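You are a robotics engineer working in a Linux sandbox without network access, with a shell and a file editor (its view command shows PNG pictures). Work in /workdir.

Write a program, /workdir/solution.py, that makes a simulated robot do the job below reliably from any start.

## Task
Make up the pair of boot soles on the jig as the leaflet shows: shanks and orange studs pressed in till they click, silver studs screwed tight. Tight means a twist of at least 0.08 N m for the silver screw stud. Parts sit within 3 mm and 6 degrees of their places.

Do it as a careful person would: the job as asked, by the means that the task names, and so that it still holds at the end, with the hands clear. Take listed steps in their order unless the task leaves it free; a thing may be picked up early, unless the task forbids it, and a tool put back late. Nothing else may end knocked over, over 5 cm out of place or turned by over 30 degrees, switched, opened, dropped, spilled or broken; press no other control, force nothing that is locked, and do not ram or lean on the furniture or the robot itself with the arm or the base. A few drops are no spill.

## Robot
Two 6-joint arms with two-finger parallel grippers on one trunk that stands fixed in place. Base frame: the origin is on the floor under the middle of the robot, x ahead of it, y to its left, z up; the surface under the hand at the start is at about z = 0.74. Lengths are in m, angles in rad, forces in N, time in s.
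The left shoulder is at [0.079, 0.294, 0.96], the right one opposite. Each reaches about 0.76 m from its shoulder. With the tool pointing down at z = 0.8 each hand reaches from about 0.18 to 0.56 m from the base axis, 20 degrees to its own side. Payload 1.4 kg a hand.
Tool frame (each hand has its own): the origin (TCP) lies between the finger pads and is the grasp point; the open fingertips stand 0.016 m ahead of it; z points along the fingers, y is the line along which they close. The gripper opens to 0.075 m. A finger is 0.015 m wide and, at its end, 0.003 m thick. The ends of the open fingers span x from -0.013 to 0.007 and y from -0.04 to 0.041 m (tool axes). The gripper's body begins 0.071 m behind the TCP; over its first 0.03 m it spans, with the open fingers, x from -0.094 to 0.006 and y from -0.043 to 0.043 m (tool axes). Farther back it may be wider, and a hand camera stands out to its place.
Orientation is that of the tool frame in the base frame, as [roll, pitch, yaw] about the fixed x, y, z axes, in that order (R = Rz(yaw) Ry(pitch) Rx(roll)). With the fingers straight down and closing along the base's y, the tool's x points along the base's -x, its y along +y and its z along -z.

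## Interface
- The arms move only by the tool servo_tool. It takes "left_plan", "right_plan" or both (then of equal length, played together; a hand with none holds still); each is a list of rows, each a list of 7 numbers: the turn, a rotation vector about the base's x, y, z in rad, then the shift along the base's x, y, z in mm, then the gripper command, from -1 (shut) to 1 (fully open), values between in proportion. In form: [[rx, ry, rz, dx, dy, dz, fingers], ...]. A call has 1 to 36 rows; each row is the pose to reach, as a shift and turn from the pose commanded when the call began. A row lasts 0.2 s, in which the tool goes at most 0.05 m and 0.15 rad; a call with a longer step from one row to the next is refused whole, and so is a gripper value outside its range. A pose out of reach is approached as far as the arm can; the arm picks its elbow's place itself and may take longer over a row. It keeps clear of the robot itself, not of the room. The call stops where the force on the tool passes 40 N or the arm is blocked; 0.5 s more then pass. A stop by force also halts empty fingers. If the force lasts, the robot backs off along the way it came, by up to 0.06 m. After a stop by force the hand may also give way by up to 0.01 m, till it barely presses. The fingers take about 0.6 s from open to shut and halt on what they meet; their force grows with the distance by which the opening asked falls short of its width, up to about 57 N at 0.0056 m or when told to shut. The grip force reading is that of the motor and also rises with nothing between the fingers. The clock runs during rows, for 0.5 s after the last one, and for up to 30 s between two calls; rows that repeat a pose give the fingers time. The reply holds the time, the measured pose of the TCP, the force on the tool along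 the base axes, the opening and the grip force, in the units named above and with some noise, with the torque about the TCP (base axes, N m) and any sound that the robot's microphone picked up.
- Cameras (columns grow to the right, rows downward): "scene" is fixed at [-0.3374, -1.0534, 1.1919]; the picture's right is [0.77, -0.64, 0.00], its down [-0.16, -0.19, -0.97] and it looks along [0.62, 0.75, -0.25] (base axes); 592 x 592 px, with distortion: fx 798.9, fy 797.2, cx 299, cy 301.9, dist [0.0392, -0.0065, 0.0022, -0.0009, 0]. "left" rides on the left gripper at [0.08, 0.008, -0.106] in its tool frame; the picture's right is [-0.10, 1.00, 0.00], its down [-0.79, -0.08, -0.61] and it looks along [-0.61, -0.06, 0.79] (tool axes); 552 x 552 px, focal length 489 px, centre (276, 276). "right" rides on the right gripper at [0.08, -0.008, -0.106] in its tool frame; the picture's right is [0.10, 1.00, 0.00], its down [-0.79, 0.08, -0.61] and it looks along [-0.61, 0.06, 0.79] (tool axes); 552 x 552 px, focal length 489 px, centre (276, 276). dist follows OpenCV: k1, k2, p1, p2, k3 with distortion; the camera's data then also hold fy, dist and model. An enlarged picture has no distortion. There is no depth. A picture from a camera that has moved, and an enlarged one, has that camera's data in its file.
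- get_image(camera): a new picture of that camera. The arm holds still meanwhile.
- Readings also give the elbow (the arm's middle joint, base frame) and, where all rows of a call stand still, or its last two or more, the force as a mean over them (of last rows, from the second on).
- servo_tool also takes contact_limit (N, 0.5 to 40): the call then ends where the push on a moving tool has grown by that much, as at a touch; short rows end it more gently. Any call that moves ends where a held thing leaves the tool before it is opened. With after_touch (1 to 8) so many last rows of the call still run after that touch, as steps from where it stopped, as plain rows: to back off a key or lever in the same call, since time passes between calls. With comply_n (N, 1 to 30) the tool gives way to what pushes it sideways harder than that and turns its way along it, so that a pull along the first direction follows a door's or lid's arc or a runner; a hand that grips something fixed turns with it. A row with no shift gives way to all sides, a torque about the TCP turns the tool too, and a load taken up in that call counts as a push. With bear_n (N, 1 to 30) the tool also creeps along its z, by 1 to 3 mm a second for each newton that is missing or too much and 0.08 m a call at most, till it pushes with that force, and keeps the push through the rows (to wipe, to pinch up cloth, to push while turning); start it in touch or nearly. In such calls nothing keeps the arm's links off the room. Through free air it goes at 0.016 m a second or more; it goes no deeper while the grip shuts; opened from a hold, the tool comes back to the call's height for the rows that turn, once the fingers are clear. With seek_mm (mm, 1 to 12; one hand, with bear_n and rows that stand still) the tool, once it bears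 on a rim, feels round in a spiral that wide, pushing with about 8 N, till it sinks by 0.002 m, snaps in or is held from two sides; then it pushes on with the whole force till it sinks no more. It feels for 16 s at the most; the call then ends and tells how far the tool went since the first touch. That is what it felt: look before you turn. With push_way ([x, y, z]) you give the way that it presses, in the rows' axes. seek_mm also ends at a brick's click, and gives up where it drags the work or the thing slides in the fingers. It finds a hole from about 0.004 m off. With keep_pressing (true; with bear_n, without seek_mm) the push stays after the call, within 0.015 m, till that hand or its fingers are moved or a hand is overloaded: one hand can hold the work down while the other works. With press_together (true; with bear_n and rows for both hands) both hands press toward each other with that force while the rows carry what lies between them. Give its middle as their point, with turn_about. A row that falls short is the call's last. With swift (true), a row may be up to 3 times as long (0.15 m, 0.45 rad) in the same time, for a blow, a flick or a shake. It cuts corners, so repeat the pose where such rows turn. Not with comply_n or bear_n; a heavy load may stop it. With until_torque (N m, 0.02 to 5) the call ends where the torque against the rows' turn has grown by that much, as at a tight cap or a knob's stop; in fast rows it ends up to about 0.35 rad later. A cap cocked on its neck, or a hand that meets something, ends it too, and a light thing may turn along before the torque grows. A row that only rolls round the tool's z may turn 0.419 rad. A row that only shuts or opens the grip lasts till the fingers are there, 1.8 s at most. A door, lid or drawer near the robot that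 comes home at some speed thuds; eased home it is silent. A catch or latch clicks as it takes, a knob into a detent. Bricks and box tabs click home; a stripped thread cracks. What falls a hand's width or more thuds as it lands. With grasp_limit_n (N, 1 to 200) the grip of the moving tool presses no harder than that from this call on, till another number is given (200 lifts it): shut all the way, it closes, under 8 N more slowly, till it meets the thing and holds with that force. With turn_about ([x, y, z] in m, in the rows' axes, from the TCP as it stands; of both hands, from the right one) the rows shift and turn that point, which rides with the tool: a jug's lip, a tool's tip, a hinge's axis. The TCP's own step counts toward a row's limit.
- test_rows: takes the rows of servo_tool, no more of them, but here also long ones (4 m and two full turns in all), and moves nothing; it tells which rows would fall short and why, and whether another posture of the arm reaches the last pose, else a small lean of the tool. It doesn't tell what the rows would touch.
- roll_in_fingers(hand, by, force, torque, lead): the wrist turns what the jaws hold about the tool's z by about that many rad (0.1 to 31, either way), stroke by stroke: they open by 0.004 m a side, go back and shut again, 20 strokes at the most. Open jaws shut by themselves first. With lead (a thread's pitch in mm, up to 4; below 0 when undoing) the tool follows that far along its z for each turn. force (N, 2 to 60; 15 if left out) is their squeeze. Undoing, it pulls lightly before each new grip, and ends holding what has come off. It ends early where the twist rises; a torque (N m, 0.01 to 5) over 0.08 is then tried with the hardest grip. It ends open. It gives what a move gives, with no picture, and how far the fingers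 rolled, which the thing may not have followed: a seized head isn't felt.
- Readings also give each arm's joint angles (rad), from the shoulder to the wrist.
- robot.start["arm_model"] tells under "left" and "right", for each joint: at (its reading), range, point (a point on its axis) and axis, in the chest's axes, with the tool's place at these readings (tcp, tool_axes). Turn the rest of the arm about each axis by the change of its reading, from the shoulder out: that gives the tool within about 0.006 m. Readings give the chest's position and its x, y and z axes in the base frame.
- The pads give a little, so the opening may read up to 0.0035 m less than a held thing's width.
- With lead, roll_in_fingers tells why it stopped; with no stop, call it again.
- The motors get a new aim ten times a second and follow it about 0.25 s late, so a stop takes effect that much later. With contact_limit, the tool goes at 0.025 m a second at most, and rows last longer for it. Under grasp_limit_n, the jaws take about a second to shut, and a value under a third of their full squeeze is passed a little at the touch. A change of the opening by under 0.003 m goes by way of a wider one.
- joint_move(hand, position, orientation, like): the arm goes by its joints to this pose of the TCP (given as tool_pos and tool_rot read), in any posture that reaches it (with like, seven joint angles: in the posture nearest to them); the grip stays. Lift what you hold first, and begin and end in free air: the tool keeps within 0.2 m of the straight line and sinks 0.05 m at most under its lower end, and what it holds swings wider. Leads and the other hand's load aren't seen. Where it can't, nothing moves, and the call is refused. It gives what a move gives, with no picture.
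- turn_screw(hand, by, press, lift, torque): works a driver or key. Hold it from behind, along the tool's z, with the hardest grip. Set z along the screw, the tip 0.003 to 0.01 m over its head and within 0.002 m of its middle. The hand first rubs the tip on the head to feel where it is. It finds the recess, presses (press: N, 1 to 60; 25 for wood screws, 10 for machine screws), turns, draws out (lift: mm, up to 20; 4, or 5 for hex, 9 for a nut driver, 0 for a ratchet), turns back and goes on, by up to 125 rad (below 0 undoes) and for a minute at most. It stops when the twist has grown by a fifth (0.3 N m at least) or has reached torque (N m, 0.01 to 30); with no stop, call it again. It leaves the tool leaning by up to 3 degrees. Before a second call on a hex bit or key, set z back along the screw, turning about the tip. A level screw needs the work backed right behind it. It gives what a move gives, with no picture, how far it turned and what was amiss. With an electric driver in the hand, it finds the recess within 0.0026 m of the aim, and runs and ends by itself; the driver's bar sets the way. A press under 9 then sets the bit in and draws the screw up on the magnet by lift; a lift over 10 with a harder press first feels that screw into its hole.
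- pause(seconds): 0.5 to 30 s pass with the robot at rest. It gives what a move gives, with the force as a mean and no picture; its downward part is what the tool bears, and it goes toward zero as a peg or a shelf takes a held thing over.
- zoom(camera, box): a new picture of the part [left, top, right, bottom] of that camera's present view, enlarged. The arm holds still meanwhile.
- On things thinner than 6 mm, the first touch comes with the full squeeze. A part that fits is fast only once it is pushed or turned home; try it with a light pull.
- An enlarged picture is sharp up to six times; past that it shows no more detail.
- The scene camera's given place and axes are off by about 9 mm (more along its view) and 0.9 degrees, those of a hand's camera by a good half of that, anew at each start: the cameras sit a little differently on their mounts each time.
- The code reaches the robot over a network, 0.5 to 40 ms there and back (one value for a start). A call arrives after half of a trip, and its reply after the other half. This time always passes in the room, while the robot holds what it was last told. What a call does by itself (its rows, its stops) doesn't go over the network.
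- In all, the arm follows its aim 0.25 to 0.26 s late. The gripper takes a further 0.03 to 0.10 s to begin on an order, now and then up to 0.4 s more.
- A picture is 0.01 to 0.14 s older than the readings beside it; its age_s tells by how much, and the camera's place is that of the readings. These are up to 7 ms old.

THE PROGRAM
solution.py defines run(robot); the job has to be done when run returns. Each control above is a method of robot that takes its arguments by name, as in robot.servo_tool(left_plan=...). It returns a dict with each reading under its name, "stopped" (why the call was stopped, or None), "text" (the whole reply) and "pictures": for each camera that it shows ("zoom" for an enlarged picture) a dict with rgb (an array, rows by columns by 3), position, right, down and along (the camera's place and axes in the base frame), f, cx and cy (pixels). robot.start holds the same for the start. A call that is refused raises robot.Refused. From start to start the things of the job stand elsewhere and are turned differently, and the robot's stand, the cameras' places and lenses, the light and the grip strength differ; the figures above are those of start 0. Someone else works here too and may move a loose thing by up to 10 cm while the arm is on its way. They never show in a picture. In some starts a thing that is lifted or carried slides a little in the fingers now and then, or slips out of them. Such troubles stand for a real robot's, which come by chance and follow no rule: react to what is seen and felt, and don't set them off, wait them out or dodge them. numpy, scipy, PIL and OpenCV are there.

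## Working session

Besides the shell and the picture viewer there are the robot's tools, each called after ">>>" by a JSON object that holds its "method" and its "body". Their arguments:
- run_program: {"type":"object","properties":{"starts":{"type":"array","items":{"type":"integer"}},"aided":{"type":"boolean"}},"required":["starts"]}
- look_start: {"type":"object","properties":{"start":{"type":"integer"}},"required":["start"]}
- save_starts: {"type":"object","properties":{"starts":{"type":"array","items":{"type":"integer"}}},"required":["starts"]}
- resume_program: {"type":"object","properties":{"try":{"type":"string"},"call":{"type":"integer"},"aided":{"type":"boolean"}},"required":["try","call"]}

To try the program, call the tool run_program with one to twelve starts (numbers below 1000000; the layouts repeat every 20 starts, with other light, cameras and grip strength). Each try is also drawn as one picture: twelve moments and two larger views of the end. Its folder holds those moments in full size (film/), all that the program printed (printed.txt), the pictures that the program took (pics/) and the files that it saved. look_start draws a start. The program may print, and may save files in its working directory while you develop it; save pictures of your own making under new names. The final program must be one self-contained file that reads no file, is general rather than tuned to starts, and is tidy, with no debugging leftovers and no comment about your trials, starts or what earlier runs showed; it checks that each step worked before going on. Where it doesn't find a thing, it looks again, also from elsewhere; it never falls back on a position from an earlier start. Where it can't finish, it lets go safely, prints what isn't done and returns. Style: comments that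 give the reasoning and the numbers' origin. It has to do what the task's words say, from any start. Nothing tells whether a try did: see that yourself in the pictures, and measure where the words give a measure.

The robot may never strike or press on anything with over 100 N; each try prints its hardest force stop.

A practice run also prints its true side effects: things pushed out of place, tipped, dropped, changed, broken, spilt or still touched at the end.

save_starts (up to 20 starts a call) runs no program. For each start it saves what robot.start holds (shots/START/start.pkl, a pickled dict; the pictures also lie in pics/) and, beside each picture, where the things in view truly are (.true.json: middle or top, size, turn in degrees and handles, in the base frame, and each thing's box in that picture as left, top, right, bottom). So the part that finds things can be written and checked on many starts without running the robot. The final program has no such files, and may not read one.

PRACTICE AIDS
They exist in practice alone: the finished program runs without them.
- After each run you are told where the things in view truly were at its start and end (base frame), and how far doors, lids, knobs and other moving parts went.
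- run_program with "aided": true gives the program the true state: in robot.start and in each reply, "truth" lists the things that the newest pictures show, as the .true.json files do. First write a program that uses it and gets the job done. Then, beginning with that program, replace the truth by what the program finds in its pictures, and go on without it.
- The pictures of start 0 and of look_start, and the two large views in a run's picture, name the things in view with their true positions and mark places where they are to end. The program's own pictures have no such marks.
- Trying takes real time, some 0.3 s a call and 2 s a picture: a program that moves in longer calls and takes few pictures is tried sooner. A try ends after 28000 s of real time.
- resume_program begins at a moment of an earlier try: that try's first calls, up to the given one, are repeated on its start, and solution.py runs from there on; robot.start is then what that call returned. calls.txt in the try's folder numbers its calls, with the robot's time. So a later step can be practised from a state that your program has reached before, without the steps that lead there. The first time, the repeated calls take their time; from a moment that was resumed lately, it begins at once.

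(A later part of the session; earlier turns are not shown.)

```bash
cd /workdir; ls; wc -l src/*.py; cat build.sh; cat dev/cfg.py
```

```text
__pycache__
build.sh
dev
mont.py
pics
runs
shots
show.py
sl.sh
solution.py
src
src_v1
src_v2
src_v3
src_v4
src_v5
src_v6
src_v7
src_v8
start0
tw.sh
  119 src/a_geom.py
   74 src/b_parts.py
  458 src/c_vision.py
   47 src/d_joints.py
  236 src/e_arm.py
  523 src/f_work.py
   34 src/g_run.py
 1491 total
#!/bin/bash
# usage: build.sh [suffix files]
cd /workdir; cat src/[a-y]_*.py "$@" > solution.py; python3 -m py_compile solution.py; wc -l solution.py
RESUME=None;RLAST=17;LAST=17;SALT=0
```

```bash
cd /workdir; cat src/a_geom.py src/b_parts.py
```

```text
from itertools import product

import cv2
import numpy as np
from scipy.optimize import least_squares
from scipy.spatial.transform import Rotation

MM = 1e-3
DEG = np.pi / 180
UP = np.array([0.0, 0.0, 1.0])
inv = np.linalg.inv
norm = np.linalg.norm


class Trouble(Exception):
    """A step that did not work; the message says what was seen or felt."""


# ---------------------------------------------------------------- geometry

def rot(v):
    """Rotation matrix of a rotation vector."""
    a = norm(v)
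    if a < 1e-12:
        return np.eye(3)
    x, y, z = np.asarray(v) / a
    k = np.array([[0, -z, y], [z, 0, -x], [-y, x, 0]])
    return np.eye(3) + np.sin(a) * k + (1 - np.cos(a)) * k @ k


def rotvec(R):
    return Rotation.from_matrix(R).as_rotvec()


def squared(R):
    """The rotation nearest to a matrix of rounded numbers."""
    u, _, vt = np.linalg.svd(R)
    return u @ vt


def pose(p=(0, 0, 0), R=None):
    T = np.eye(4)
    T[:3, 3] = p
    if R is not None:
        T[:3, :3] = R
    return T


def flat(x, y, z, yaw=0.0):
    """Pose of a thing that lies level."""
    return pose([x, y, z], rot(UP * yaw))


def at(T, P):
    return np.asarray(P) @ T[:3, :3].T + T[:3, 3]


def raised(T, dz):
    return pose(UP * dz) @ T


def about(point, turn):
    """The motion that turns by a rotation vector about a point."""
    R = rot(turn)
    return pose(point - R @ point, R)


def gap(A, B):
    """The shift and the turn, in base axes, that lead from pose A to pose B."""
    return np.r_[B[:3, 3] - A[:3, 3], rotvec(B[:3, :3] @ A[:3, :3].T)]


def nudged(T, step):
    return pose(T[:3, 3] + step[:3], rot(step[3:]) @ T[:3, :3])


def yaw_of(T):
    return np.arctan2(T[1, 0], T[0, 0])


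def heading_of(tool):
    """Where the fingers point, seen from above: square to the line along which they close."""
    return np.arctan2(-tool[0, 1], tool[1, 1])


def lean_of(T):
    return np.arccos(np.clip(T[2, 2], -1, 1))


def wrap(a, period=2 * np.pi):
    return (a + period / 2) % period - period / 2


def circle(r, z=0.0, n=32, centre=(0, 0)):
    """Points round a level circle, anticlockwise from above."""
    a = np.arange(n) * 2 * np.pi / n
    return np.c_[centre[0] + r * np.cos(a), centre[1] + r * np.sin(a), np.full(n, z)]


def along(corners, step, closed=True):
    """Evenly spread points on a polyline, with the line's direction at each."""
    ends = np.roll(corners, -1, 0) if closed else corners[1:]
    d = ends - corners[:len(ends)]
    length = norm(d, axis=1)
    run = np.r_[0, np.cumsum(length)]
    s = np.arange(step / 2, run[-1], step)
    i = np.searchsorted(run, s) - 1
    return corners[i] + d[i] * ((s - run[i]) / length[i])[:, None], d[i] / length[i, None]


def hand_pose(point, heading, tilt, roll=0.0, held=(0, 0, 0)):
    """Tool pose that brings the tool point `held` to `point`.

    The fingers point down and lean by `tilt` toward `heading`, and close level, across the
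    heading. `roll` leans them to the left of the heading."""
    R = rot(UP * heading) @ rot([roll, 0, 0]) @ rot([0, -tilt, 0]) @ np.diag([-1.0, 1, -1])
    return pose(point - R @ np.asarray(held, float), R)


# ---------------------------------------------------------------- the parts
# Sizes were measured in enlarged pictures. A sole's frame has its origin on the top face, at
# the hole for the heel pin, and x toward the toe. The right sole is given; the left mirrors it.

TABLE_Z = 0.7395
BOARD_Z = TABLE_Z + 13 * MM
JIG_Z = TABLE_Z + 12 * MM
SOLE_THICK = 9 * MM
SOLE_X = [-71, -65, -59, -52.5, -46, -27, -18, -1, 9, 27, 36, 46, 56, 66, 76, 85, 95, 104, 114,
          130, 139, 151, 161, 169, 176, 183]
SOLE_INNER = [11.7, 23.1, 28.2, 31.5, 32, 32, 31, 27.4, 25.5, 22.2, 21.2, 21.5, 24.6, 29, 33.3,
              38.4, 43, 44, 43.8, 43.1, 42, 38.8, 35.2, 30.8, 25.3, 15.4]
SOLE_OUTER = [-11.7, -23.1, -28.2, -31.5, -32, -32, -31, -28.4, -28, -28.4, -28.8, -29.7, -32.4,
              -35.7, -38.5, -41.4, -43.5, -43.9, -43.1, -40.3, -37.7, -32, -25.9, -19.4, -11.6, 1.6]
PIN_HOLES = [(0, 0), (125, 2)]
SHANK_HOLES = [(30, -3), (70, -3)]
ORANGE_HOLES = [(148, 24), (148, -17), (102, 29), (102, -29)]
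SILVER_HOLES = [(-43, 19), (-43, -19)]
RING_RADIUS = 9 * MM
HEEL_PIN, TOE_PIN = 24 * MM, 12 * MM        # heights over the jig
PIN_Y = 54 * MM                             # the heel pins stand this far to each side of the jig's middle
PLATE = np.array([[-75, -114.6, 0], [186, -114.6, 0], [186, 114.6, 0], [-75, 114.6, 0]]) * MM      # the jig's top
SIDES = {"left": 1, "right": -1}
MIDDLE = np.array([50, 0, 0]) * MM          # of a sole, and of the jig, in their own frames
BENCH = ((0.25, 0.8), (-0.65, 0.65))        # the part of the bench that the arms can reach


def on_sole(side, xy):
    """Points of the right sole, in mm, in the frame of this side's sole."""
    xy = np.array(xy, float)
    return np.concatenate([xy * [MM, -SIDES[side] * MM], np.zeros(xy.shape[:-1] + (1,))], -1)


def sole_outline(side):
    """Anticlockwise from above."""
    xy = np.r_[np.c_[SOLE_X, SOLE_OUTER], np.c_[SOLE_X, SOLE_INNER][::-1]]
    return on_sole(side, xy if side == "right" else xy[::-1])


def sole_seat(side):
    """A seated sole in the jig's frame, whose origin is on its top, between the heel pins."""
    return pose([0, SIDES[side] * PIN_Y, SOLE_THICK])


def lathe(profile):
    return np.vstack([circle(r * MM, z * MM) for r, z in profile])


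def slab(length, width, height):
    """Corners of a block with rounded ends and a bevelled top: long along x, its underside at z = 0."""
    def ring(radius, z):
        arc = circle(radius, n=24) @ rot(UP * np.pi / 24).T
        return arc + np.sign(arc) * [length / 2 - 4.5, width / 2 - 4.5, 0] + UP * z
    return np.vstack([ring(4.5, 0), ring(4.5, height - 0.6), ring(3.9, height)]) * MM


# Convex bodies, each with its origin in the middle of the face that it rests on.
ORANGE_BODY = lathe([(7.4, 0), (7.4, 7.7), (5.05, 12.9), (4.6, 13.4)])
HEXAGON, HEXAGON_HEIGHT = circle(8.66 * MM, n=6), 9 * MM
SILVER_CONE = lathe([(7, 9), (5.1, 15.4), (4.5, 16)])
SILVER_BODY = np.vstack([HEXAGON, HEXAGON + UP * HEXAGON_HEIGHT, SILVER_CONE])
SHANK_BODY = slab(56, 13.4, 8.6)
BAR_BODY = slab(132, 18, 10)
PEG_LENGTH, ORANGE_PEG_LENGTH = 7 * MM, 6.5 * MM
THREAD_LENGTH, THREAD_PITCH = 5.8 * MM, 1 * MM      # a silver stud's first 1.2 mm go in without turning

# A finger's outline as its camera sees it, in tool axes with y counted from the pad: the outer
# edge from root to tip, the tip, and the pad's slanted back edge.
FINGER = np.array([[8.0, 19.2, -40], [7.7, 7.5, -10.9], [7.5, 2.6, 17.2], [6.6, 0, 16],
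                   [-6.9, 0.2, 16], [-53, 2.3, -40]]) * MM
CORNER = np.array([8.2, 0, 16.5]) * MM      # the fingertips' lowest point when the tool leans forward
FULL_OPENING = 0.075
```

```bash
cd /workdir; cat src/c_vision.py
```

```text
# ---------------------------------------------------------------- pictures

class View:
    """One picture, the camera's pose as the arm believes it, and what hides the scene in it."""

    def __init__(self, picture, camera):
        self.picture, self.rgb = picture, np.asarray(picture["rgb"])
        self.f = picture["f"]
        self.centre = np.array([picture["cx"], picture["cy"]], float)
        self.camera = camera
        self.hidden = np.zeros(self.rgb.shape[:2], np.uint8)
        self.channels = {}

    def channel(self, name):
        """Ratios of colours, as logarithms: they change little with the light."""
        if name not in self.channels:
            colour = np.log(self.rgb.astype(np.float32) + 12)
            r, g, b = colour.transpose(2, 0, 1)
            self.channels[name] = np.ascontiguousarray({
                "blue": b - r, "orange": r - g, "yellow": g - b, "grey": b - g, "red": r, "deep": b,
                "dark": -np.maximum(r, b), "ink": -(r + g + b) / 3, "colour": colour}[name])
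        return self.channels[name]

    def project(self, T, P):
        Q = at(inv(self.camera) @ T, P)
        return Q[..., :2] / np.maximum(Q[..., 2:], 5 * MM) * self.f + self.centre

    def sample(self, image, uv, outside=np.nan):
        m = (uv - 0.5).astype(np.float32).reshape(len(uv), -1, 2)
        values = cv2.remap(image, m, None, cv2.INTER_LINEAR, borderValue=(outside,) * 3)
        return values.reshape(uv.shape[:-1] + image.shape[2:])

    def sees(self, uv):
        return self.sample(self.hidden, uv, 255) == 0

    def hide(self, T, P, convex=True, margin=3):
        """Marks the pixels that a body covers."""
        uv = np.round(self.project(T, P)).astype(np.int32)
        uv = cv2.convexHull(uv) if convex else uv
        cv2.fillPoly(self.hidden, [uv], 255)
        cv2.polylines(self.hidden, [uv], True, 255, 2 * margin + 1)

    def ground(self, uv, z):
        """Where a pixel's ray meets the level z."""
        ray = self.camera[:3, :3] @ np.r_[(np.asarray(uv) - self.centre) / self.f, 1]
        return self.camera[:3, 3] + ray * (z - self.camera[2, 3]) / min(ray[2], -1e-3)

    def plan(self, image, z, area, cell):
        """An image laid out on the level z as seen from above; nan where it is not seen."""
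        x, y = np.meshgrid(np.arange(*area[0], cell), np.arange(*area[1], cell))
        uv = self.project(np.eye(4), np.stack([x, y, np.full(x.shape, z)], -1))
        return np.where(self.sees(uv), self.sample(image, uv), np.nan)


class Marks:
    """Points on a thing's contours, with the contour's direction D at each.

    Kind "edge": the channel is higher on the left of D, seen from the camera. Kind "line": it is
    higher on a stripe `width` wide. Kind "step": the colour changes in any way. Less contrast
    than `least` does not count."""

    def __init__(self, P, D, channel, kind, least, width=0.0):
        self.P, self.D, self.channel, self.kind, self.least, self.width = P, D, channel, kind, least, width

    def placed(self, T):
        return Marks(at(T, self.P), self.D @ T[:3, :3].T, self.channel, self.kind, self.least, self.width)

    def only(self, keep):
        return Marks(self.P[keep], self.D[keep], self.channel, self.kind, self.least, self.width)

    def beside(self, view, T, body):
        """Those marks that lie outside a convex body's silhouette."""
        hull = cv2.convexHull(view.project(T, body).astype(np.float32))
        return self.only(np.array([cv2.pointPolygonTest(hull, (float(u), float(v)), True) < -1
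                                   for u, v in view.project(T, self.P)], bool))

    def lay(self, view, T):
        """The points in sight, their pixels, and the contour's outward normals there."""
        uv = view.project(T, self.P)
        t = view.project(T, self.P + self.D * 0.1 * MM) - uv
        n = np.c_[-t[:, 1], t[:, 0]] / np.maximum(norm(t, axis=1), 1e-9)[:, None]
        ok = view.sees(uv) if len(uv) else np.zeros(0, bool)
        return self.P[ok], uv[ok], n[ok]

    def contrast(self, view, uv, n, blur):
        """How well the picture shows this kind of contour at these pixels."""
        key = (self.channel, blur)
        if key not in view.channels:
            view.channels[key] = cv2.GaussianBlur(view.channel(self.channel), (0, 0), blur)
        image = view.channels[key]
        gap = 2.5 * blur + self.width * view.f / 0.4 if self.kind == "line" else 1.5 * blur
        inner, outer = view.sample(image, uv - gap * n), view.sample(image, uv + gap * n)
        c = inner - outer
        if self.kind == "line":
            c = view.sample(image, uv) - (inner + outer) / 2 - abs(c) / 4
        elif self.kind == "step":
            c = norm(c, axis=-1)
        return np.nan_to_num(c) / self.least * view.sees(uv)

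    def trace(self, view, uv, n, reach):
        """Along each normal, the offset in pixels of the best contour, and whether there is one."""
        s = np.arange(-reach - 0.5, reach + 0.6, 0.5)
        c = self.contrast(view, uv[:, None] + n[:, None] * s[:, None], n[:, None], 0.8)
        peak = (c[:, 1:-1] >= c[:, :-2]) & (c[:, 1:-1] > c[:, 2:])
        i = 1 + np.argmax(peak * c[:, 1:-1] * (1 - 0.5 * (s[1:-1] / reach) ** 2), 1)
        rows = np.arange(len(c))
        a, b, d = c[rows, i - 1], c[rows, i], c[rows, i + 1]
        offset = s[i] + 0.25 * (a - d) / np.minimum(a - 2 * b + d, -1e-6)
        return offset, (b > 1) & peak[rows, i - 1]


class Fit:
    """A thing's pose from its contours in a view, held near a guess.

    `marks(view, T)` lists the contours; `slack` is how far the guess may be off, as three shifts
    along and three turns about the thing's own axes through `pivot`. Afterwards T is the pose and
    share the part of the contour in sight that was met.

    Blur makes every edge show up to a pixel inside or outside its place. On a part 60 pixels wide
    that would pass for 4 mm of depth, so each kind of edge has its swell as a further unknown."""

    def __init__(self, view, marks, guess, slack, pivot=(0, 0, 0), search=14):
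        self.view, self.marks, self.guess, self.pivot = view, marks, guess, np.asarray(pivot, float)
        swells = [0.7 if m.kind == "edge" else 0.3 if m.kind == "step" else 0.05 for m in marks(view, guess)]
        self.slack = np.r_[slack, swells]
        self.x = np.zeros(len(self.slack))
        self.share, self.count, self.doubt = 0.0, 0, self.slack
        if search > 4:
            self.slide(search)
        for reach in [r for r in (16, 11, 7) if r < search * 0.6] + [5, 3.5, 2.5, 2]:
            self.refine(reach)
        self.T = self.moved(self.x)

    def moved(self, x):
        return self.guess @ pose(x[:3]) @ about(self.pivot, x[3:6])

    def laid(self):
        """For each kind of contour in sight: it, its points, their pixels and normals, and its number."""
        T = self.moved(self.x)
        found = [(m, *m.lay(self.view, T)) for m in self.marks(self.view, T)]
        return [(*f, np.full(len(f[1]), k)) for k, f in enumerate(found) if len(f[1])]

    def slide(self, search):
        """Slides the whole pattern over the picture first, so that no contour takes its neighbour's place."""
        laid = self.laid()
        if not laid:
            return
        step = max(1.0, search / 12)
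        g = np.arange(-12, 13) * step
        shifts = np.stack(np.meshgrid(g, g), -1).reshape(-1, 2)
        score = sum(np.clip(m.contrast(self.view, uv[:, None] + shifts, n[:, None], step), 0, 2).sum(0)
                    for m, _, uv, n, _ in laid)
        best = shifts[np.argmax(score * (1 - 0.15 * (norm(shifts, axis=1) / search) ** 2))]
        P, uv, n, kind = (np.concatenate([f[k] for f in laid]) for k in (1, 2, 3, 4))
        self.solve(P, uv + best, n, kind, 3 * step)

    def refine(self, reach):
        laid = self.laid()
        if not laid:
            return
        traced = [m.trace(self.view, uv, n, reach) for m, _, uv, n, _ in laid]
        P, uv, n, kind = (np.concatenate([f[k] for f in laid]) for k in (1, 2, 3, 4))
        offset, ok = (np.concatenate([t[k] for t in traced]) for k in (0, 1))
        miss = self.solve(P[ok], (uv + n * offset[:, None])[ok], n[ok], kind[ok], reach / 3.5)
        self.count = int((abs(miss) < 1.2).sum())
        self.share = self.count / len(P)

    def solve(self, P, uv, n, kind, scale):
        """Gauss-Newton steps in which a point counts the less the farther it is off."""
        def misses(x):
            return ((self.view.project(self.moved(x), P) - uv) * n).sum(1) + x[6:][kind]
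        for _ in range(5):
            r = misses(self.x)
            J = np.c_[np.stack([(misses(self.x + d) - r) / 1e-6 for d in np.eye(6, len(self.x)) * 1e-6], 1),
                      np.eye(len(self.x) - 6)[kind]]
            w = 1 / (1 + (r / scale) ** 2) / (2 * scale) ** 2
            H = J.T @ (J * w[:, None]) + np.diag(self.slack ** -2.0)
            self.x = self.x - np.linalg.solve(H, J.T @ (w * r) + self.x / self.slack ** 2)
        self.doubt = np.sqrt(np.diag(inv(H)))
        return misses(self.x)


def slack(shift, lift, lean, turn):
    """Room for a fit: level and upright shifts in mm, lean and turn in degrees."""
    return [shift * MM, shift * MM, lift * MM, lean * DEG, lean * DEG, turn * DEG]


def rim(view, T, body, channel, least, kind="edge", step=2.5):
    """Marks on the silhouette of a convex body, `step` pixels apart."""
    uv = view.project(T, body).astype(np.float32)
    order = cv2.convexHull(uv, clockwise=True, returnPoints=False)[:, 0]
    run = np.r_[0, np.cumsum(norm(np.roll(uv[order], -1, 0) - uv[order], axis=1))]
    s = np.arange(step / 2, run[-1], max(step, run[-1] / 250))
    i = np.searchsorted(run, s) - 1
    a, d = body[order[i]], body[np.roll(order, -1)[i]] - body[order[i]]
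    return Marks(a + d * ((s - run[i]) / np.diff(run)[i])[:, None], d / norm(d, axis=1)[:, None],
                 channel, kind, least)


def rounds(centres, radius, step):
    parts = [along(circle(radius, c[2], 96, c), step) for c in centres]
    return np.vstack([p[0] for p in parts]), np.vstack([p[1] for p in parts])


def sole_marks(side):
    """The painted rings, the holes' mouths, the top face's edge and the foot of the side wall."""
    studs = on_sole(side, ORANGE_HOLES + SILVER_HOLES)
    rings = Marks(*rounds(studs, RING_RADIUS, 1.5 * MM), "red", "line", 0.1, 1 * MM)
    mouths = [rounds(on_sole(side, PIN_HOLES), 3.9 * MM, 1.5 * MM), rounds(studs, 3.1 * MM, 1.5 * MM),
              rounds(on_sole(side, SHANK_HOLES), 2.8 * MM, 1.5 * MM)]
    holes = Marks(np.vstack([m[0] for m in mouths]), -np.vstack([m[1] for m in mouths]), "deep", "edge", 0.2)
    P, D = along(sole_outline(side), 3 * MM)

    def marks(view, T, floor=None):
        # Where the side wall shows, the top edge is a step to darker blue, which some lights
        # wipe out, and the step to another colour lies at the wall's foot.
        wall = (np.cross(D, UP) * (at(inv(T), view.camera[:3, 3]) - P)).sum(1) > 0
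        return [rings, holes, Marks(P[wall], D[wall], "deep", "edge", 0.12),
                Marks(P - np.outer(wall, UP) * SOLE_THICK, D, "blue", "edge", 0.25)]
    return marks


def silver_marks(view, T, floor=None):
    """The steel mirrors what is round it, so any change of colour counts: on the hexagon's
    edges that face the camera, and on the cone's outline."""
    eye = at(inv(T), view.camera[:3, 3])
    P, D = along(HEXAGON, 0.8 * MM)
    foot = Marks(P, D, "colour", "step", 0.12)
    facing = (np.cross(D, UP) * (eye - P)).sum(1) > 0
    shoulder = foot.placed(pose(UP * HEXAGON_HEIGHT))
    return [foot.only(facing), shoulder.only(facing), shoulder.only(~facing).beside(view, T, SILVER_CONE),
            rim(view, T, SILVER_CONE, "colour", 0.12, "step")]


def pegged_marks(body, channel, least, pegs):
    """The outline of a body and, as far as they show over the level `floor`, of its pegs."""
    def marks(view, T, floor=np.inf):
        found = [rim(view, T, body, channel, least)]
        for place, length in pegs:
            peg = lathe([(2.8, 0), (2.8, 1.3 - length / MM), (1.5, -length / MM)]) + place
            found[0] = found[0].beside(view, T, peg)
            side = rim(view, T, peg, channel, least).beside(view, T, body)
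            found.append(side.only(at(T, side.P)[:, 2] > floor))
        return found
    return marks


def bar_marks(view, T, floor=None):
    P, D = rounds([(x, 0, BAR_BODY[:, 2].max()) for x in (-PIN_Y, PIN_Y)], 3.9 * MM, 1 * MM)
    return [rim(view, T, BAR_BODY, "yellow", 0.15), Marks(P, -D, "red", "edge", 0.15)]


def print_marks(side):
    """The outline of a sole, printed on the jig."""
    return Marks(*along(sole_outline(side), 3 * MM), "ink", "line", 0.025, 0.5 * MM).placed(
        pose([0, SIDES[side] * PIN_Y, 0]))


def plate_sides():
    P, D = along(PLATE, 4 * MM)
    return Marks(P, D, "grey", "edge", 0.08).only(abs(D[:, 0]) > 0.5)


def sight_jig(view):
    """First the grey plate, which faces the robot give or take; then its edges; then the print."""
    T = find_shape(view, view.channel("grey") > -0.22, PLATE, JIG_Z, np.arange(-40, 41, 4) * DEG)
    edges = Marks(*along(PLATE, 4 * MM), "grey", "edge", 0.08)
    T = Fit(view, lambda *_: [edges], T, slack(15, 12, 4, 4), MIDDLE, 36).T
    prints = [print_marks(side) for side in SIDES]
    fit = Fit(view, lambda *_: prints, T, slack(8, 8, 3, 3), MIDDLE, 24)
    return fit if good(fit, 200, 0.7) else None


def finger_points(opening, sign):
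    return (FINGER + [0, opening / 2, 0]) * [1, sign, 1]


def finger_marks(opening):
    parts = []
    for sign in (1, -1):
        F = finger_points(opening, sign)
        for a, b, n in zip(F, F[1:], (14, 14, 4, 8, 16)):
            t = np.linspace(0.3, 0.6, n) if n == 4 else np.linspace(0.1, 0.85, n)
            parts.append((a + t[:, None] * (b - a), np.tile(sign * (b - a) / norm(b - a), (n, 1))))
    return Marks(np.vstack([p[0] for p in parts]), np.vstack([p[1] for p in parts]), "dark", "edge", 0.15)


def hide_gripper(view, T, opening, margin=3):
    for sign in (1, -1):
        F = finger_points(opening, sign)
        root = np.array([[8 * MM, sign * (opening / 2 + 30 * MM), -66 * MM], [8 * MM, sign * opening / 2, -66 * MM],
                         [-75 * MM, sign * (opening / 2 + 2 * MM), -66 * MM]])
        pad = F[3] - UP * 27 * MM
        view.hide(T, np.vstack([F[1:5], pad, F[4] + (F[5] - F[4]) * 0.48]), margin=margin)
        view.hide(T, np.vstack([F[:2], pad, F[4] + (F[5] - F[4]) * 0.48, root]), margin=margin)
    view.hide(T, np.array([[x, y, z] for x, z in ((6, -54), (20, -85)) for y in (-90, 90)]) * MM)


def find_shape(view, mask, outline, z, yaws):
    """The pose at which a level outline best covers a colour mask and leaves its surroundings free."""
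    cell, size, found = 2 * MM, 100, []
    plan = np.nan_to_num(view.plan(mask.astype(np.float32) * 2 - 1, z, BENCH, cell)).astype(np.float32)
    for yaw in yaws:
        corners = np.round(((outline - MIDDLE) @ rot(UP * yaw).T)[:, :2] / cell + size).astype(np.int32)
        pattern = np.zeros((2 * size + 1,) * 2, np.float32)
        cv2.polylines(pattern, [corners], True, -0.7, 9)
        cv2.fillPoly(pattern, [corners], 1)
        _, score, _, (i, j) = cv2.minMaxLoc(cv2.filter2D(plan, -1, pattern, borderType=cv2.BORDER_CONSTANT))
        found.append((score, BENCH[0][0] + i * cell, BENCH[1][0] + j * cell, z, yaw))
    return flat(*max(found)[1:]) @ pose(-MIDDLE)


def find_bodies(view, mask, body, z, yaws=(0.0,)):
    """Poses, on the level z, at which a convex body's silhouette covers a blob of the mask."""
    mask = cv2.morphologyEx((mask & (view.hidden == 0)).astype(np.uint8), cv2.MORPH_OPEN, np.ones((3, 3)))
    _, labels, stats, _ = cv2.connectedComponentsWithStats(mask)

    def silhouette(T):
        hull = cv2.convexHull(np.round(view.project(T, body) - 0.5).astype(np.int32))
        return (cv2.fillPoly(np.zeros_like(mask), [hull], 1) > 0) & (view.hidden == 0)

    def middle(pixels):
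        return view.ground(np.argwhere(pixels).mean(0)[::-1] + 0.5, z + body[:, 2].max() / 2)

    def overlap(T, blob):
        drawn = silhouette(T)
        return (drawn & blob).sum() / (drawn | blob).sum()

    found = []
    for k in np.flatnonzero(stats[1:, cv2.CC_STAT_AREA] > 60) + 1:
        blob = labels == k
        centre = middle(blob)
        T = max((flat(*centre[:2], z, yaw) for yaw in yaws), key=lambda T: overlap(T, blob))
        # Perspective, and what the gripper hides, shift the middles of blob and silhouette alike.
        for _ in range(5):
            if overlap(T, blob) > 0.3:
                T = pose(centre - middle(silhouette(T))) @ T
        if overlap(T, blob) > 0.5:
            found.append(T)
    return found


def good(fit, count, share=0.6):
    return fit.count >= count and fit.share >= share


class Part:
    """A kind of loose part: its shape and looks, and how the fingers may take it.

    It is gripped across its x axis, at `waist`, where it is `width` wide, and looks the same again
    after a turn by `period`. `pins` lists where it meets what it is put on, as (point, height over
    its seat at which they meet). A part that lies free may be gripped askew by one of `skews`
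    (degrees), since the closing fingers turn it, and short of its waist by one of `shifts` (mm);
    one that stands in holes, by fingers that lean sideways by one of `rolls` (degrees)."""

    waist, middle = pose(UP * 0.7 * MM), np.zeros(3)
    pitch = 1.5         # degrees by which one picture may change its pitch in the fingers
    skews = rolls = shifts = (0,)
    turns = (0,)        # degrees by which the turn that its blob suggests may be wrong
    least_tilt = 25
    pegged = True
    sure = 0.75         # the share of its contours that a true fit meets
    top = 0.0           # height of its origin over the ground

    def __init__(self, name, body, width, period, pins, mask, marks, **more):
        self.name, self.body, self.width, self.period = name, body, width * MM, period * DEG
        self.pins, self.mask, self.marks = pins, mask, marks
        self.entered = 2 * MM
        self.__dict__.update(more)

    def hide(self, view, T):
        view.hide(T, self.body)

    def settled(self, T):
        """A measured pose, made level on the board or the table if it is nearly that."""
        for z in (BOARD_Z + self.top, TABLE_Z + self.top):
            if abs(at(T, self.middle)[2] - z) < 4 * MM and lean_of(T) < 2 * DEG:
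                return flat(*T[:2, 3], z, yaw_of(T))
        return T

    def footprint(self):
        hull = cv2.convexHull(self.body[:, :2].astype(np.float32), returnPoints=False)[:, 0]
        return along(self.body[hull] * [1, 1, 0], 3 * MM)[0]

    def fits_on(self, view, z, room, search):
        found = []
        for T in find_bodies(view, self.mask(view), self.body, z, np.arange(0, self.period, 6 * DEG)):
            fits = [Fit(view, self.marks, T @ pose(R=rot(UP * turn * DEG)), room, search=search) for turn in self.turns]
            found.append(max(fits, key=lambda fit: fit.count))
        return [fit for fit in found if good(fit, 25)]

    def find(self, view):
        """The poses of all parts of this kind that stand in the board's holes."""
        return [fit.T for fit in self.fits_on(view, BOARD_Z, slack(4, 0.5, 0.1, 5), 8)]


class Bar(Part):
    """Shifted or fallen, it may also lie on the table, on the soles or across other things."""

    def find(self, view):
        fits = [fit for z in (BOARD_Z, TABLE_Z, JIG_Z + SOLE_THICK)
                for fit in self.fits_on(view, z, slack(8, 0.5, 0.1, 5), 24)]
        if not fits:
            return []
        # One picture tells height poorly, so a less likely lie must fit clearly better.
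        best = fits[0]
        for fit in fits[1:] + [Fit(view, self.marks, best.T, slack(8, 12, 6, 5), search=20)]:
            best = fit if fit.count > 1.1 * best.count else best
        return [best.T]


class Sole(Part):
    """Gripped at its waist, whose sides are parallel but run 3 degrees askew."""

    def __init__(self, side):
        self.outline = sole_outline(side)
        super().__init__(
            side + " sole", np.vstack([self.outline, self.outline - UP * SOLE_THICK]), 51, 360,
            list(zip(on_sole(side, PIN_HOLES), (HEEL_PIN, TOE_PIN))),
            lambda view: view.channel("blue") > 0.35, sole_marks(side), middle=MIDDLE, skews=(0, 10, 20),
            waist=pose(on_sole(side, (34, -3.8)) - UP * SOLE_THICK, rot(UP * SIDES[side] * 3 * DEG)),
            least_tilt=28, top=SOLE_THICK, pegged=False)

    def hide(self, view, T):
        for z in (0, -SOLE_THICK / 2, -SOLE_THICK):
            view.hide(T, self.outline + UP * z, convex=False)

    def sight(self, view):
        T = find_shape(view, self.mask(view), self.outline, BOARD_Z + SOLE_THICK, np.arange(-90, 90, 4) * DEG)
        fit = Fit(view, self.marks, T, slack(15, 12, 4, 4), MIDDLE, 28)
        return fit if good(fit, 300, 0.7) else None

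    def find(self, view):
        fit = self.sight(view)
        return [fit.T] if fit else []


def above_ground(view, channel):
    """A channel less its middle value in the picture, which is the wood's."""
    return view.channel(channel) - np.median(view.channel(channel)[view.hidden == 0])


# The masks' limits lie about halfway between the wood and the part.
SOLES = {side: Sole(side) for side in SIDES}
BAR = Bar("clamp bar", BAR_BODY, 18, 180, [(np.array([x, 0, 0]), HEEL_PIN - SOLE_THICK) for x in (-PIN_Y, PIN_Y)],
          lambda v: (v.channel("yellow") > 0.75) & (v.channel("orange") < 0.5), bar_marks,
          skews=range(0, 55, 3), shifts=(0, 20, 40), pegged=False)
SHANK_PEGS = [(np.array([x * MM, 0, 0]), PEG_LENGTH) for x in (-20, 20)]
SHANK = Part("shank", SHANK_BODY, 13.4, 180, SHANK_PEGS, lambda v: above_ground(v, "dark") > 0.7,
             pegged_marks(SHANK_BODY, "dark", 0.2, SHANK_PEGS), rolls=range(0, 18, 2))
ORANGE_PEG = [(np.zeros(3), ORANGE_PEG_LENGTH)]
ORANGE = Part("orange stud", ORANGE_BODY, 15, 6, ORANGE_PEG, lambda v: v.channel("orange") > 0.55,
              pegged_marks(ORANGE_BODY, "orange", 0.12, ORANGE_PEG), sure=0.6, pitch=0.3)
# The TCP lies 44 mm beside the wrist's axis and 185 mm below its middle. Leaning by 13 degrees
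# puts the wrist right over the stud, so that it does the screwing nearly alone.
SILVER = Part("silver stud", SILVER_BODY, 15, 60, [(np.zeros(3), PEG_LENGTH)],
              lambda v: (above_ground(v, "grey") > 0.07) & (above_ground(v, "dark") < 0.9), silver_marks,
              least_tilt=13, entered=0.6 * MM, sure=0.6, pitch=0.3, turns=(0, 20, 40))
```

```bash
cd /workdir; cat src/d_joints.py src/e_arm.py
```

```text
# ---------------------------------------------------------------- the arms

class Joints:
    """One arm's kinematics, from the model that the robot gives."""

    USED = [0, 1, 3, 4, 5, 6]       # the third of the seven joints is a dummy
    # Straighter than this the elbow gains under 10 mm of reach, and the robot's own solver balks.
    STRAIGHTEST = 0.6

    def __init__(self, model, chest):
        self.home = np.array(model["at"])[self.USED]
        self.low, self.high = (np.array(model["range"])[self.USED] + [0.04, -0.04]).T
        self.low[2] = self.STRAIGHTEST
        self.points = at(chest, model["point"])[self.USED]
        axes = np.array(model["axis"])[self.USED] @ chest[:3, :3].T
        self.axes = axes / norm(axes, axis=1)[:, None]
        self.tool = chest @ pose(model["tcp"], squared(np.array(model["tool_axes"]).T))

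    def forward(self, q):
        """The tool's pose, and how it shifts and turns with each joint."""
        T, axes, points = np.eye(4), [], []
        for axis, point, angle in zip(self.axes, self.points, q - self.home):
            axes.append(T[:3, :3] @ axis)
            points.append(at(T, point))
            T = T @ about(point, axis * angle)
        T = T @ self.tool
        return T, np.vstack([np.cross(axes, T[:3, 3] - points).T, np.transpose(axes)])

    def place(self, q):
        return self.forward(q)[0]

    def solve(self, T, q, limits=True):
        """Joint angles for a pose, starting from q. Out of reach, the lean gives way before the place."""
        weight = np.array([1, 1, 1, 0.1, 0.1, 0.1])
        low, high = (self.low, self.high) if limits else (-np.inf, np.inf)
        for _ in range(40):
            now, J = self.forward(q)
            e, J = weight * gap(now, T), weight[:, None] * J
            step = np.linalg.solve(J.T @ J + 1e-6 * np.eye(6), J.T @ e)
            free = ~((q <= low) & (step < 0) | (q >= high) & (step > 0))
            step = np.linalg.solve((J * free).T @ (J * free) + 1e-6 * np.eye(6), (J * free).T @ e)
            q = np.clip(q + step * min(1, 0.3 / max(abs(step).max(), 1e-9)), low, high)
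            if abs(step).max() < 1e-4:
                break
        return q


def camera_pose(picture):
    return pose(picture["position"], squared(np.array([picture[k] for k in ("right", "down", "along")]).T))


class Arm:
    """One arm with its camera. `read` is the tool's pose as the motors tell it, T as it truly is."""

    # What the readings do not show, and how large it may be: an offset in each joint, the droop
    # of the three pitch joints at full reach, and a lean of the whole arm.
    ERROR_SPREAD = np.array([1.5, 1.5, 1.5, 2, 2.5, 2.5, 1, 1, 1, 1, 1.5]) * DEG
    # The first joint has some 3 mm of play and the others stick. Coming down at this slant, always
    # outward and round the same way, leaves every joint in the same state at each arrival.
    SLANT = 0.3
    STIFFNESS = np.array([80, 80, 80, 13, 11, 11])      # N m per rad: torque readings over the joints' lag
    TRAVEL_Z = TABLE_Z + 0.085      # of the TCP: fingers and load clear the pins by 25 mm or more

    def __init__(self, robot, side):
        start = robot.start
        self.robot, self.side, self.sign = robot, side, SIDES[side]
        chest = pose(start["chest position"], squared(np.transpose(start["chest axes"])))
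        self.joints = Joints(start["arm_model"][side], chest)
        self.errors = np.zeros(len(self.ERROR_SPREAD))
        self.note(start)
        self.sent = self.rest = self.read
        self.grip, self.clicked = 1.0, False
        self.lead = np.zeros(6)     # by how much a command must lead the tool at the foot of the slant
        self.mount = inv(self.read) @ camera_pose(start["pictures"][side])

    def note(self, reply):
        self.reply = reply
        self.opening = reply[self.side + "_grip_width"]
        self.read = pose(reply[self.side + "_tool_pos"],
                         Rotation.from_euler("xyz", reply[self.side + "_tool_rot"]).as_matrix())
        self.q = self.joints.solve(self.read, np.array(reply[self.side + "_joint angles"])[Joints.USED], False)

    @property
    def T(self):
        return self.truly(self.q, self.errors)

    def truly(self, q, errors):
        lever = -self.joints.forward(q)[1][2, 1:4] / 0.4
        T = self.joints.place(q + errors[:6] + np.r_[0, errors[6:9] * lever, 0, 0])
        return about(self.joints.points[0], [*errors[9:], 0]) @ T

    def angles(self, T):
        """The joint readings at which the tool truly has this pose, or comes nearest to it."""
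        q = self.joints.solve(T, self.joints.home)
        for _ in range(2):
            q = self.joints.solve(nudged(T, gap(self.truly(q, self.errors), self.joints.place(q))), q)
        return q

    def aim(self, T):
        return self.joints.place(self.angles(T))

    def reaches(self, T):
        """With 6 mm to spare, for what the next picture may add."""
        T = pose(self.outward(T) * 6 * MM) @ T
        miss = gap(self.truly(self.angles(T), self.errors), T)
        return norm(miss[:3]) < 0.5 * MM and norm(miss[3:]) < 0.4 * DEG

    def bearing(self, T):
        """The heading from the shoulder to a pose."""
        x, y, _ = T[:3, 3] - self.joints.points[0]
        return np.arctan2(y, x)

    def outward(self, T):
        return rot(UP * self.bearing(T))[:, 0]

    def over(self, T, height):
        """The pose on the slanted way down to T."""
        return pose(rot(UP * self.bearing(T)) @ [-self.SLANT, self.sign * self.SLANT, 1] * height) @ T

    def send(self, poses, **options):
        """Plays commanded poses, one a row, and returns why the call stopped early, if it did."""
        for first in range(0, len(poses), 36):
            part = poses[first:first + 36]
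            steps = [gap(self.sent, T) for T in part]
            rows = [[float(x) for x in (*s[3:], *s[:3] / MM, self.grip)] for s in steps]
            try:
                self.note(self.robot.servo_tool(**{self.side + "_plan": rows}, **options))
            except self.robot.Refused as refusal:
                raise Trouble(f"the {self.side} arm refused a move: {refusal}")
            heard = str(self.reply.get("heard"))        # a part snaps in, and pops when it is pulled out again
            if "snap" in heard or "pop" in heard:
                self.clicked = heard.rfind("snap") > heard.rfind("pop")
            self.sent = part[-1]
            if self.reply["stopped"]:
                self.sent = self.read
                return self.reply["stopped"]

    def play(self, poses):
        """Ends with two rows at rest, so that the readings hold for the next picture."""
        stopped = self.send(poses + poses[-1:] * 2)
        if stopped:
            raise Trouble(f"the {self.side} arm was stopped: {stopped}")

    @staticmethod
    def rows_for(start, end, pace):
        way = gap(start, end)
        return int(max(norm(way[:3]) / pace, norm(way[3:]) / 0.125)) + 1

    def line(self, start, end, pace):
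        """Commanded poses along a straight line, all within reach."""
        n, poses, q = self.rows_for(start, end, pace), [], self.q
        for t in np.arange(1, n) / n:
            q = self.joints.solve(nudged(start, gap(start, end) * t), q)
            poses.append(self.joints.place(q))
        return poses + [end]

    def swing(self, start, end):
        """Commanded poses on the joints' own way, which never winds the wrist past its stops; kept from sagging."""
        a, b = (self.joints.solve(T, self.joints.home) for T in (start, end))
        floor, fine = min(start[2, 3], end[2, 3]), []
        for q in np.linspace(a, b, 100):
            T = self.joints.place(q)
            fine.append(self.joints.place(self.joints.solve(raised(T, max(0, floor - T[2, 3])), q)))
        poses = [start]
        for T, following in zip(fine, fine[1:] + [end]):
            if self.rows_for(poses[-1], following, 45 * MM) > 1:
                poses += self.line(poses[-1], T, 45 * MM)
        return poses[1:] + self.line(poses[-1], end, 45 * MM)

    def go(self, T, opening=None):
        """Up, across and down the slant to T, to within the few millimetres that the arm trails."""
        def high(T):
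            return self.aim(raised(T, max(0, self.TRAVEL_Z - T[2, 3])))
        lead, top, poses = self.over(T, 25 * MM), self.T, [self.sent]
        if top[2, 3] < self.TRAVEL_Z:       # slowly at first, while pegs or pins may still be in their holes
            top = raised(top, 22 * MM)
            poses += self.line(poses[-1], self.aim(top), 7 * MM)
        if opening is not None:             # only now, with the fingers clear of what they have let go
            self.send(poses[1:])
            self.set_jaws(opening)
            poses = [self.sent]
        way = gap(top, lead)
        if norm(way[:2]) > 25 * MM or norm(way[3:]) > 15 * DEG:
            poses += self.line(poses[-1], high(top), 25 * MM)
            poses += self.swing(poses[-1], high(lead))
        poses += self.line(poses[-1], self.aim(lead), 25 * MM)
        self.play(poses[1:] + self.line(poses[-1], self.aim(T), 7 * MM))
        self.lead = gap(self.T, T)

    def land(self, T):
        """Backs off up the slant and comes down it anew, to rest at T, in the air. Returns the miss.

        Small corrections would be lost in the joints' friction or overshoot. A fresh approach with
        a corrected lead comes to rest within about 0.5 mm, and 1 mm in height."""
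        poses = [self.sent]
        back = self.over(self.T, max(0, T[2, 3] + 12 * MM - self.T[2, 3]))
        for stop, pace in ((back, 12), (self.over(T, 17 * MM), 12), (self.over(T, 6 * MM), 7), (T, 3)):
            poses += self.line(poses[-1], self.reachable(nudged(self.aim(stop), self.lead)), pace * MM)
        self.rest = poses[-1]
        self.play(poses[1:])
        miss = gap(self.T, T)
        self.lead = self.lead + 0.6 * miss
        return miss[:3]

    def settle(self, T):
        """Lands again and again, until the miss is small."""
        for _ in range(4):
            x, y, z = self.land(T)
            if np.hypot(x, y) < 1.3 * MM and abs(z) < 1 * MM:
                return

    def reachable(self, command):
        return self.joints.place(self.joints.solve(command, self.q))

    def creep(self, T):
        """Straight to a pose close by. The command keeps the lead that it has over the tool."""
        self.rest = self.reachable(nudged(self.sent, gap(self.T, T)))
        self.play(self.line(self.sent, self.rest, 3 * MM))

    def loaded(self, point, force):
        """The command that puts this force on a point, beyond what the command `rest` does.

        A command that simply lies lower would send so soft an arm skating outward. Instead each
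        joint's command leads by just the torque that the force needs, over its stiffness."""
        torques = self.joints.forward(self.q)[1].T @ np.r_[force, np.cross(point - self.T[:3, 3], force)]
        return self.joints.place(self.joints.solve(self.rest, self.q, False) + torques / self.STIFFNESS)

    def press(self, point, force, stir=0.0):
        """Pushes down at a point. Friction alone can hold a part on a chamfer; a sideways force
        `stir` that goes once round lets it slip in."""
        down, poses = -UP * force, [self.sent]
        ring = list(circle(stir, n=6) @ rot(UP * self.bearing(self.T)).T + down) if stir else []
        for load in [down] + ring + ring[:1] + [down] * bool(stir):
            poses += self.line(poses[-1], self.loaded(point, load), 15 * MM)
        return self.send(poses[1:] + poses[-1:] * 2)

    def fingertips(self):
        """Their lowest point."""
        tips = at(self.T, [CORNER * [a, 1, 1] + [0, b * self.opening / 2, 0] for a in (1, -1) for b in (1, -1)])
        return tips[np.argmin(tips[:, 2])]

    def twist(self):
        """The torque against a clockwise turn, seen from above."""
        return self.reply[self.side + "_ft_torque"][2]

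    def set_jaws(self, width):
        """Takes effect with the next rows."""
        self.grip = float(np.clip(2 * width / FULL_OPENING - 1, -1, 1))

    def jaws(self, width):
        self.set_jaws(width)
        self.send([self.sent] * 3)

    def look(self):
        picture = self.robot.get_image(camera=self.side)["pictures"][self.side]
        view = View(picture, self.T @ self.mount)
        hide_gripper(view, self.T, self.opening)
        return view

    def find_mount(self, view):
        """The camera's pose on the gripper, from the outline of the fingers in its picture."""
        bare, marks = View(view.picture, self.mount), finger_marks(self.opening)
        # The camera may sit 15 mm and a degree off its drawn place.
        fit = Fit(bare, lambda *_: [marks], np.eye(4), slack(6, 8, 0.35, 0.35), self.mount[:3, 3], search=48)
        return inv(fit.T) @ self.mount if fit.share > 0.7 else None

    def calibrate(self, sightings):
        """Finds the arm's errors from sightings (thing, its z, joint readings, its pose in the camera's
        frame): a thing lies level, and in one place from wherever it is seen."""
        n, things = len(self.errors), sorted({s[0] for s in sightings})
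        spread = np.array([0.8 * MM, 0.8 * MM, 0.4 * MM, 0.2 * DEG, 0.2 * DEG, 0.2 * DEG])
        first = {k: self.truly(q, self.errors) @ self.mount @ seen for k, _, q, seen in sightings}

        def misses(x):
            places = dict(zip(things, x[n:].reshape(-1, 3)))
            return np.concatenate([x[:n] / self.ERROR_SPREAD] + [
                gap(flat(*places[k][:2], z, places[k][2]), self.truly(q, x[:n]) @ self.mount @ seen) / spread
                for k, z, q, seen in sightings])
        x = np.concatenate([self.errors] + [[*first[k][:2, 3], yaw_of(first[k])] for k in things])
        x = least_squares(misses, x, loss="soft_l1", f_scale=3, xtol=1e-4, ftol=1e-4).x
        self.errors = x[:n]
```

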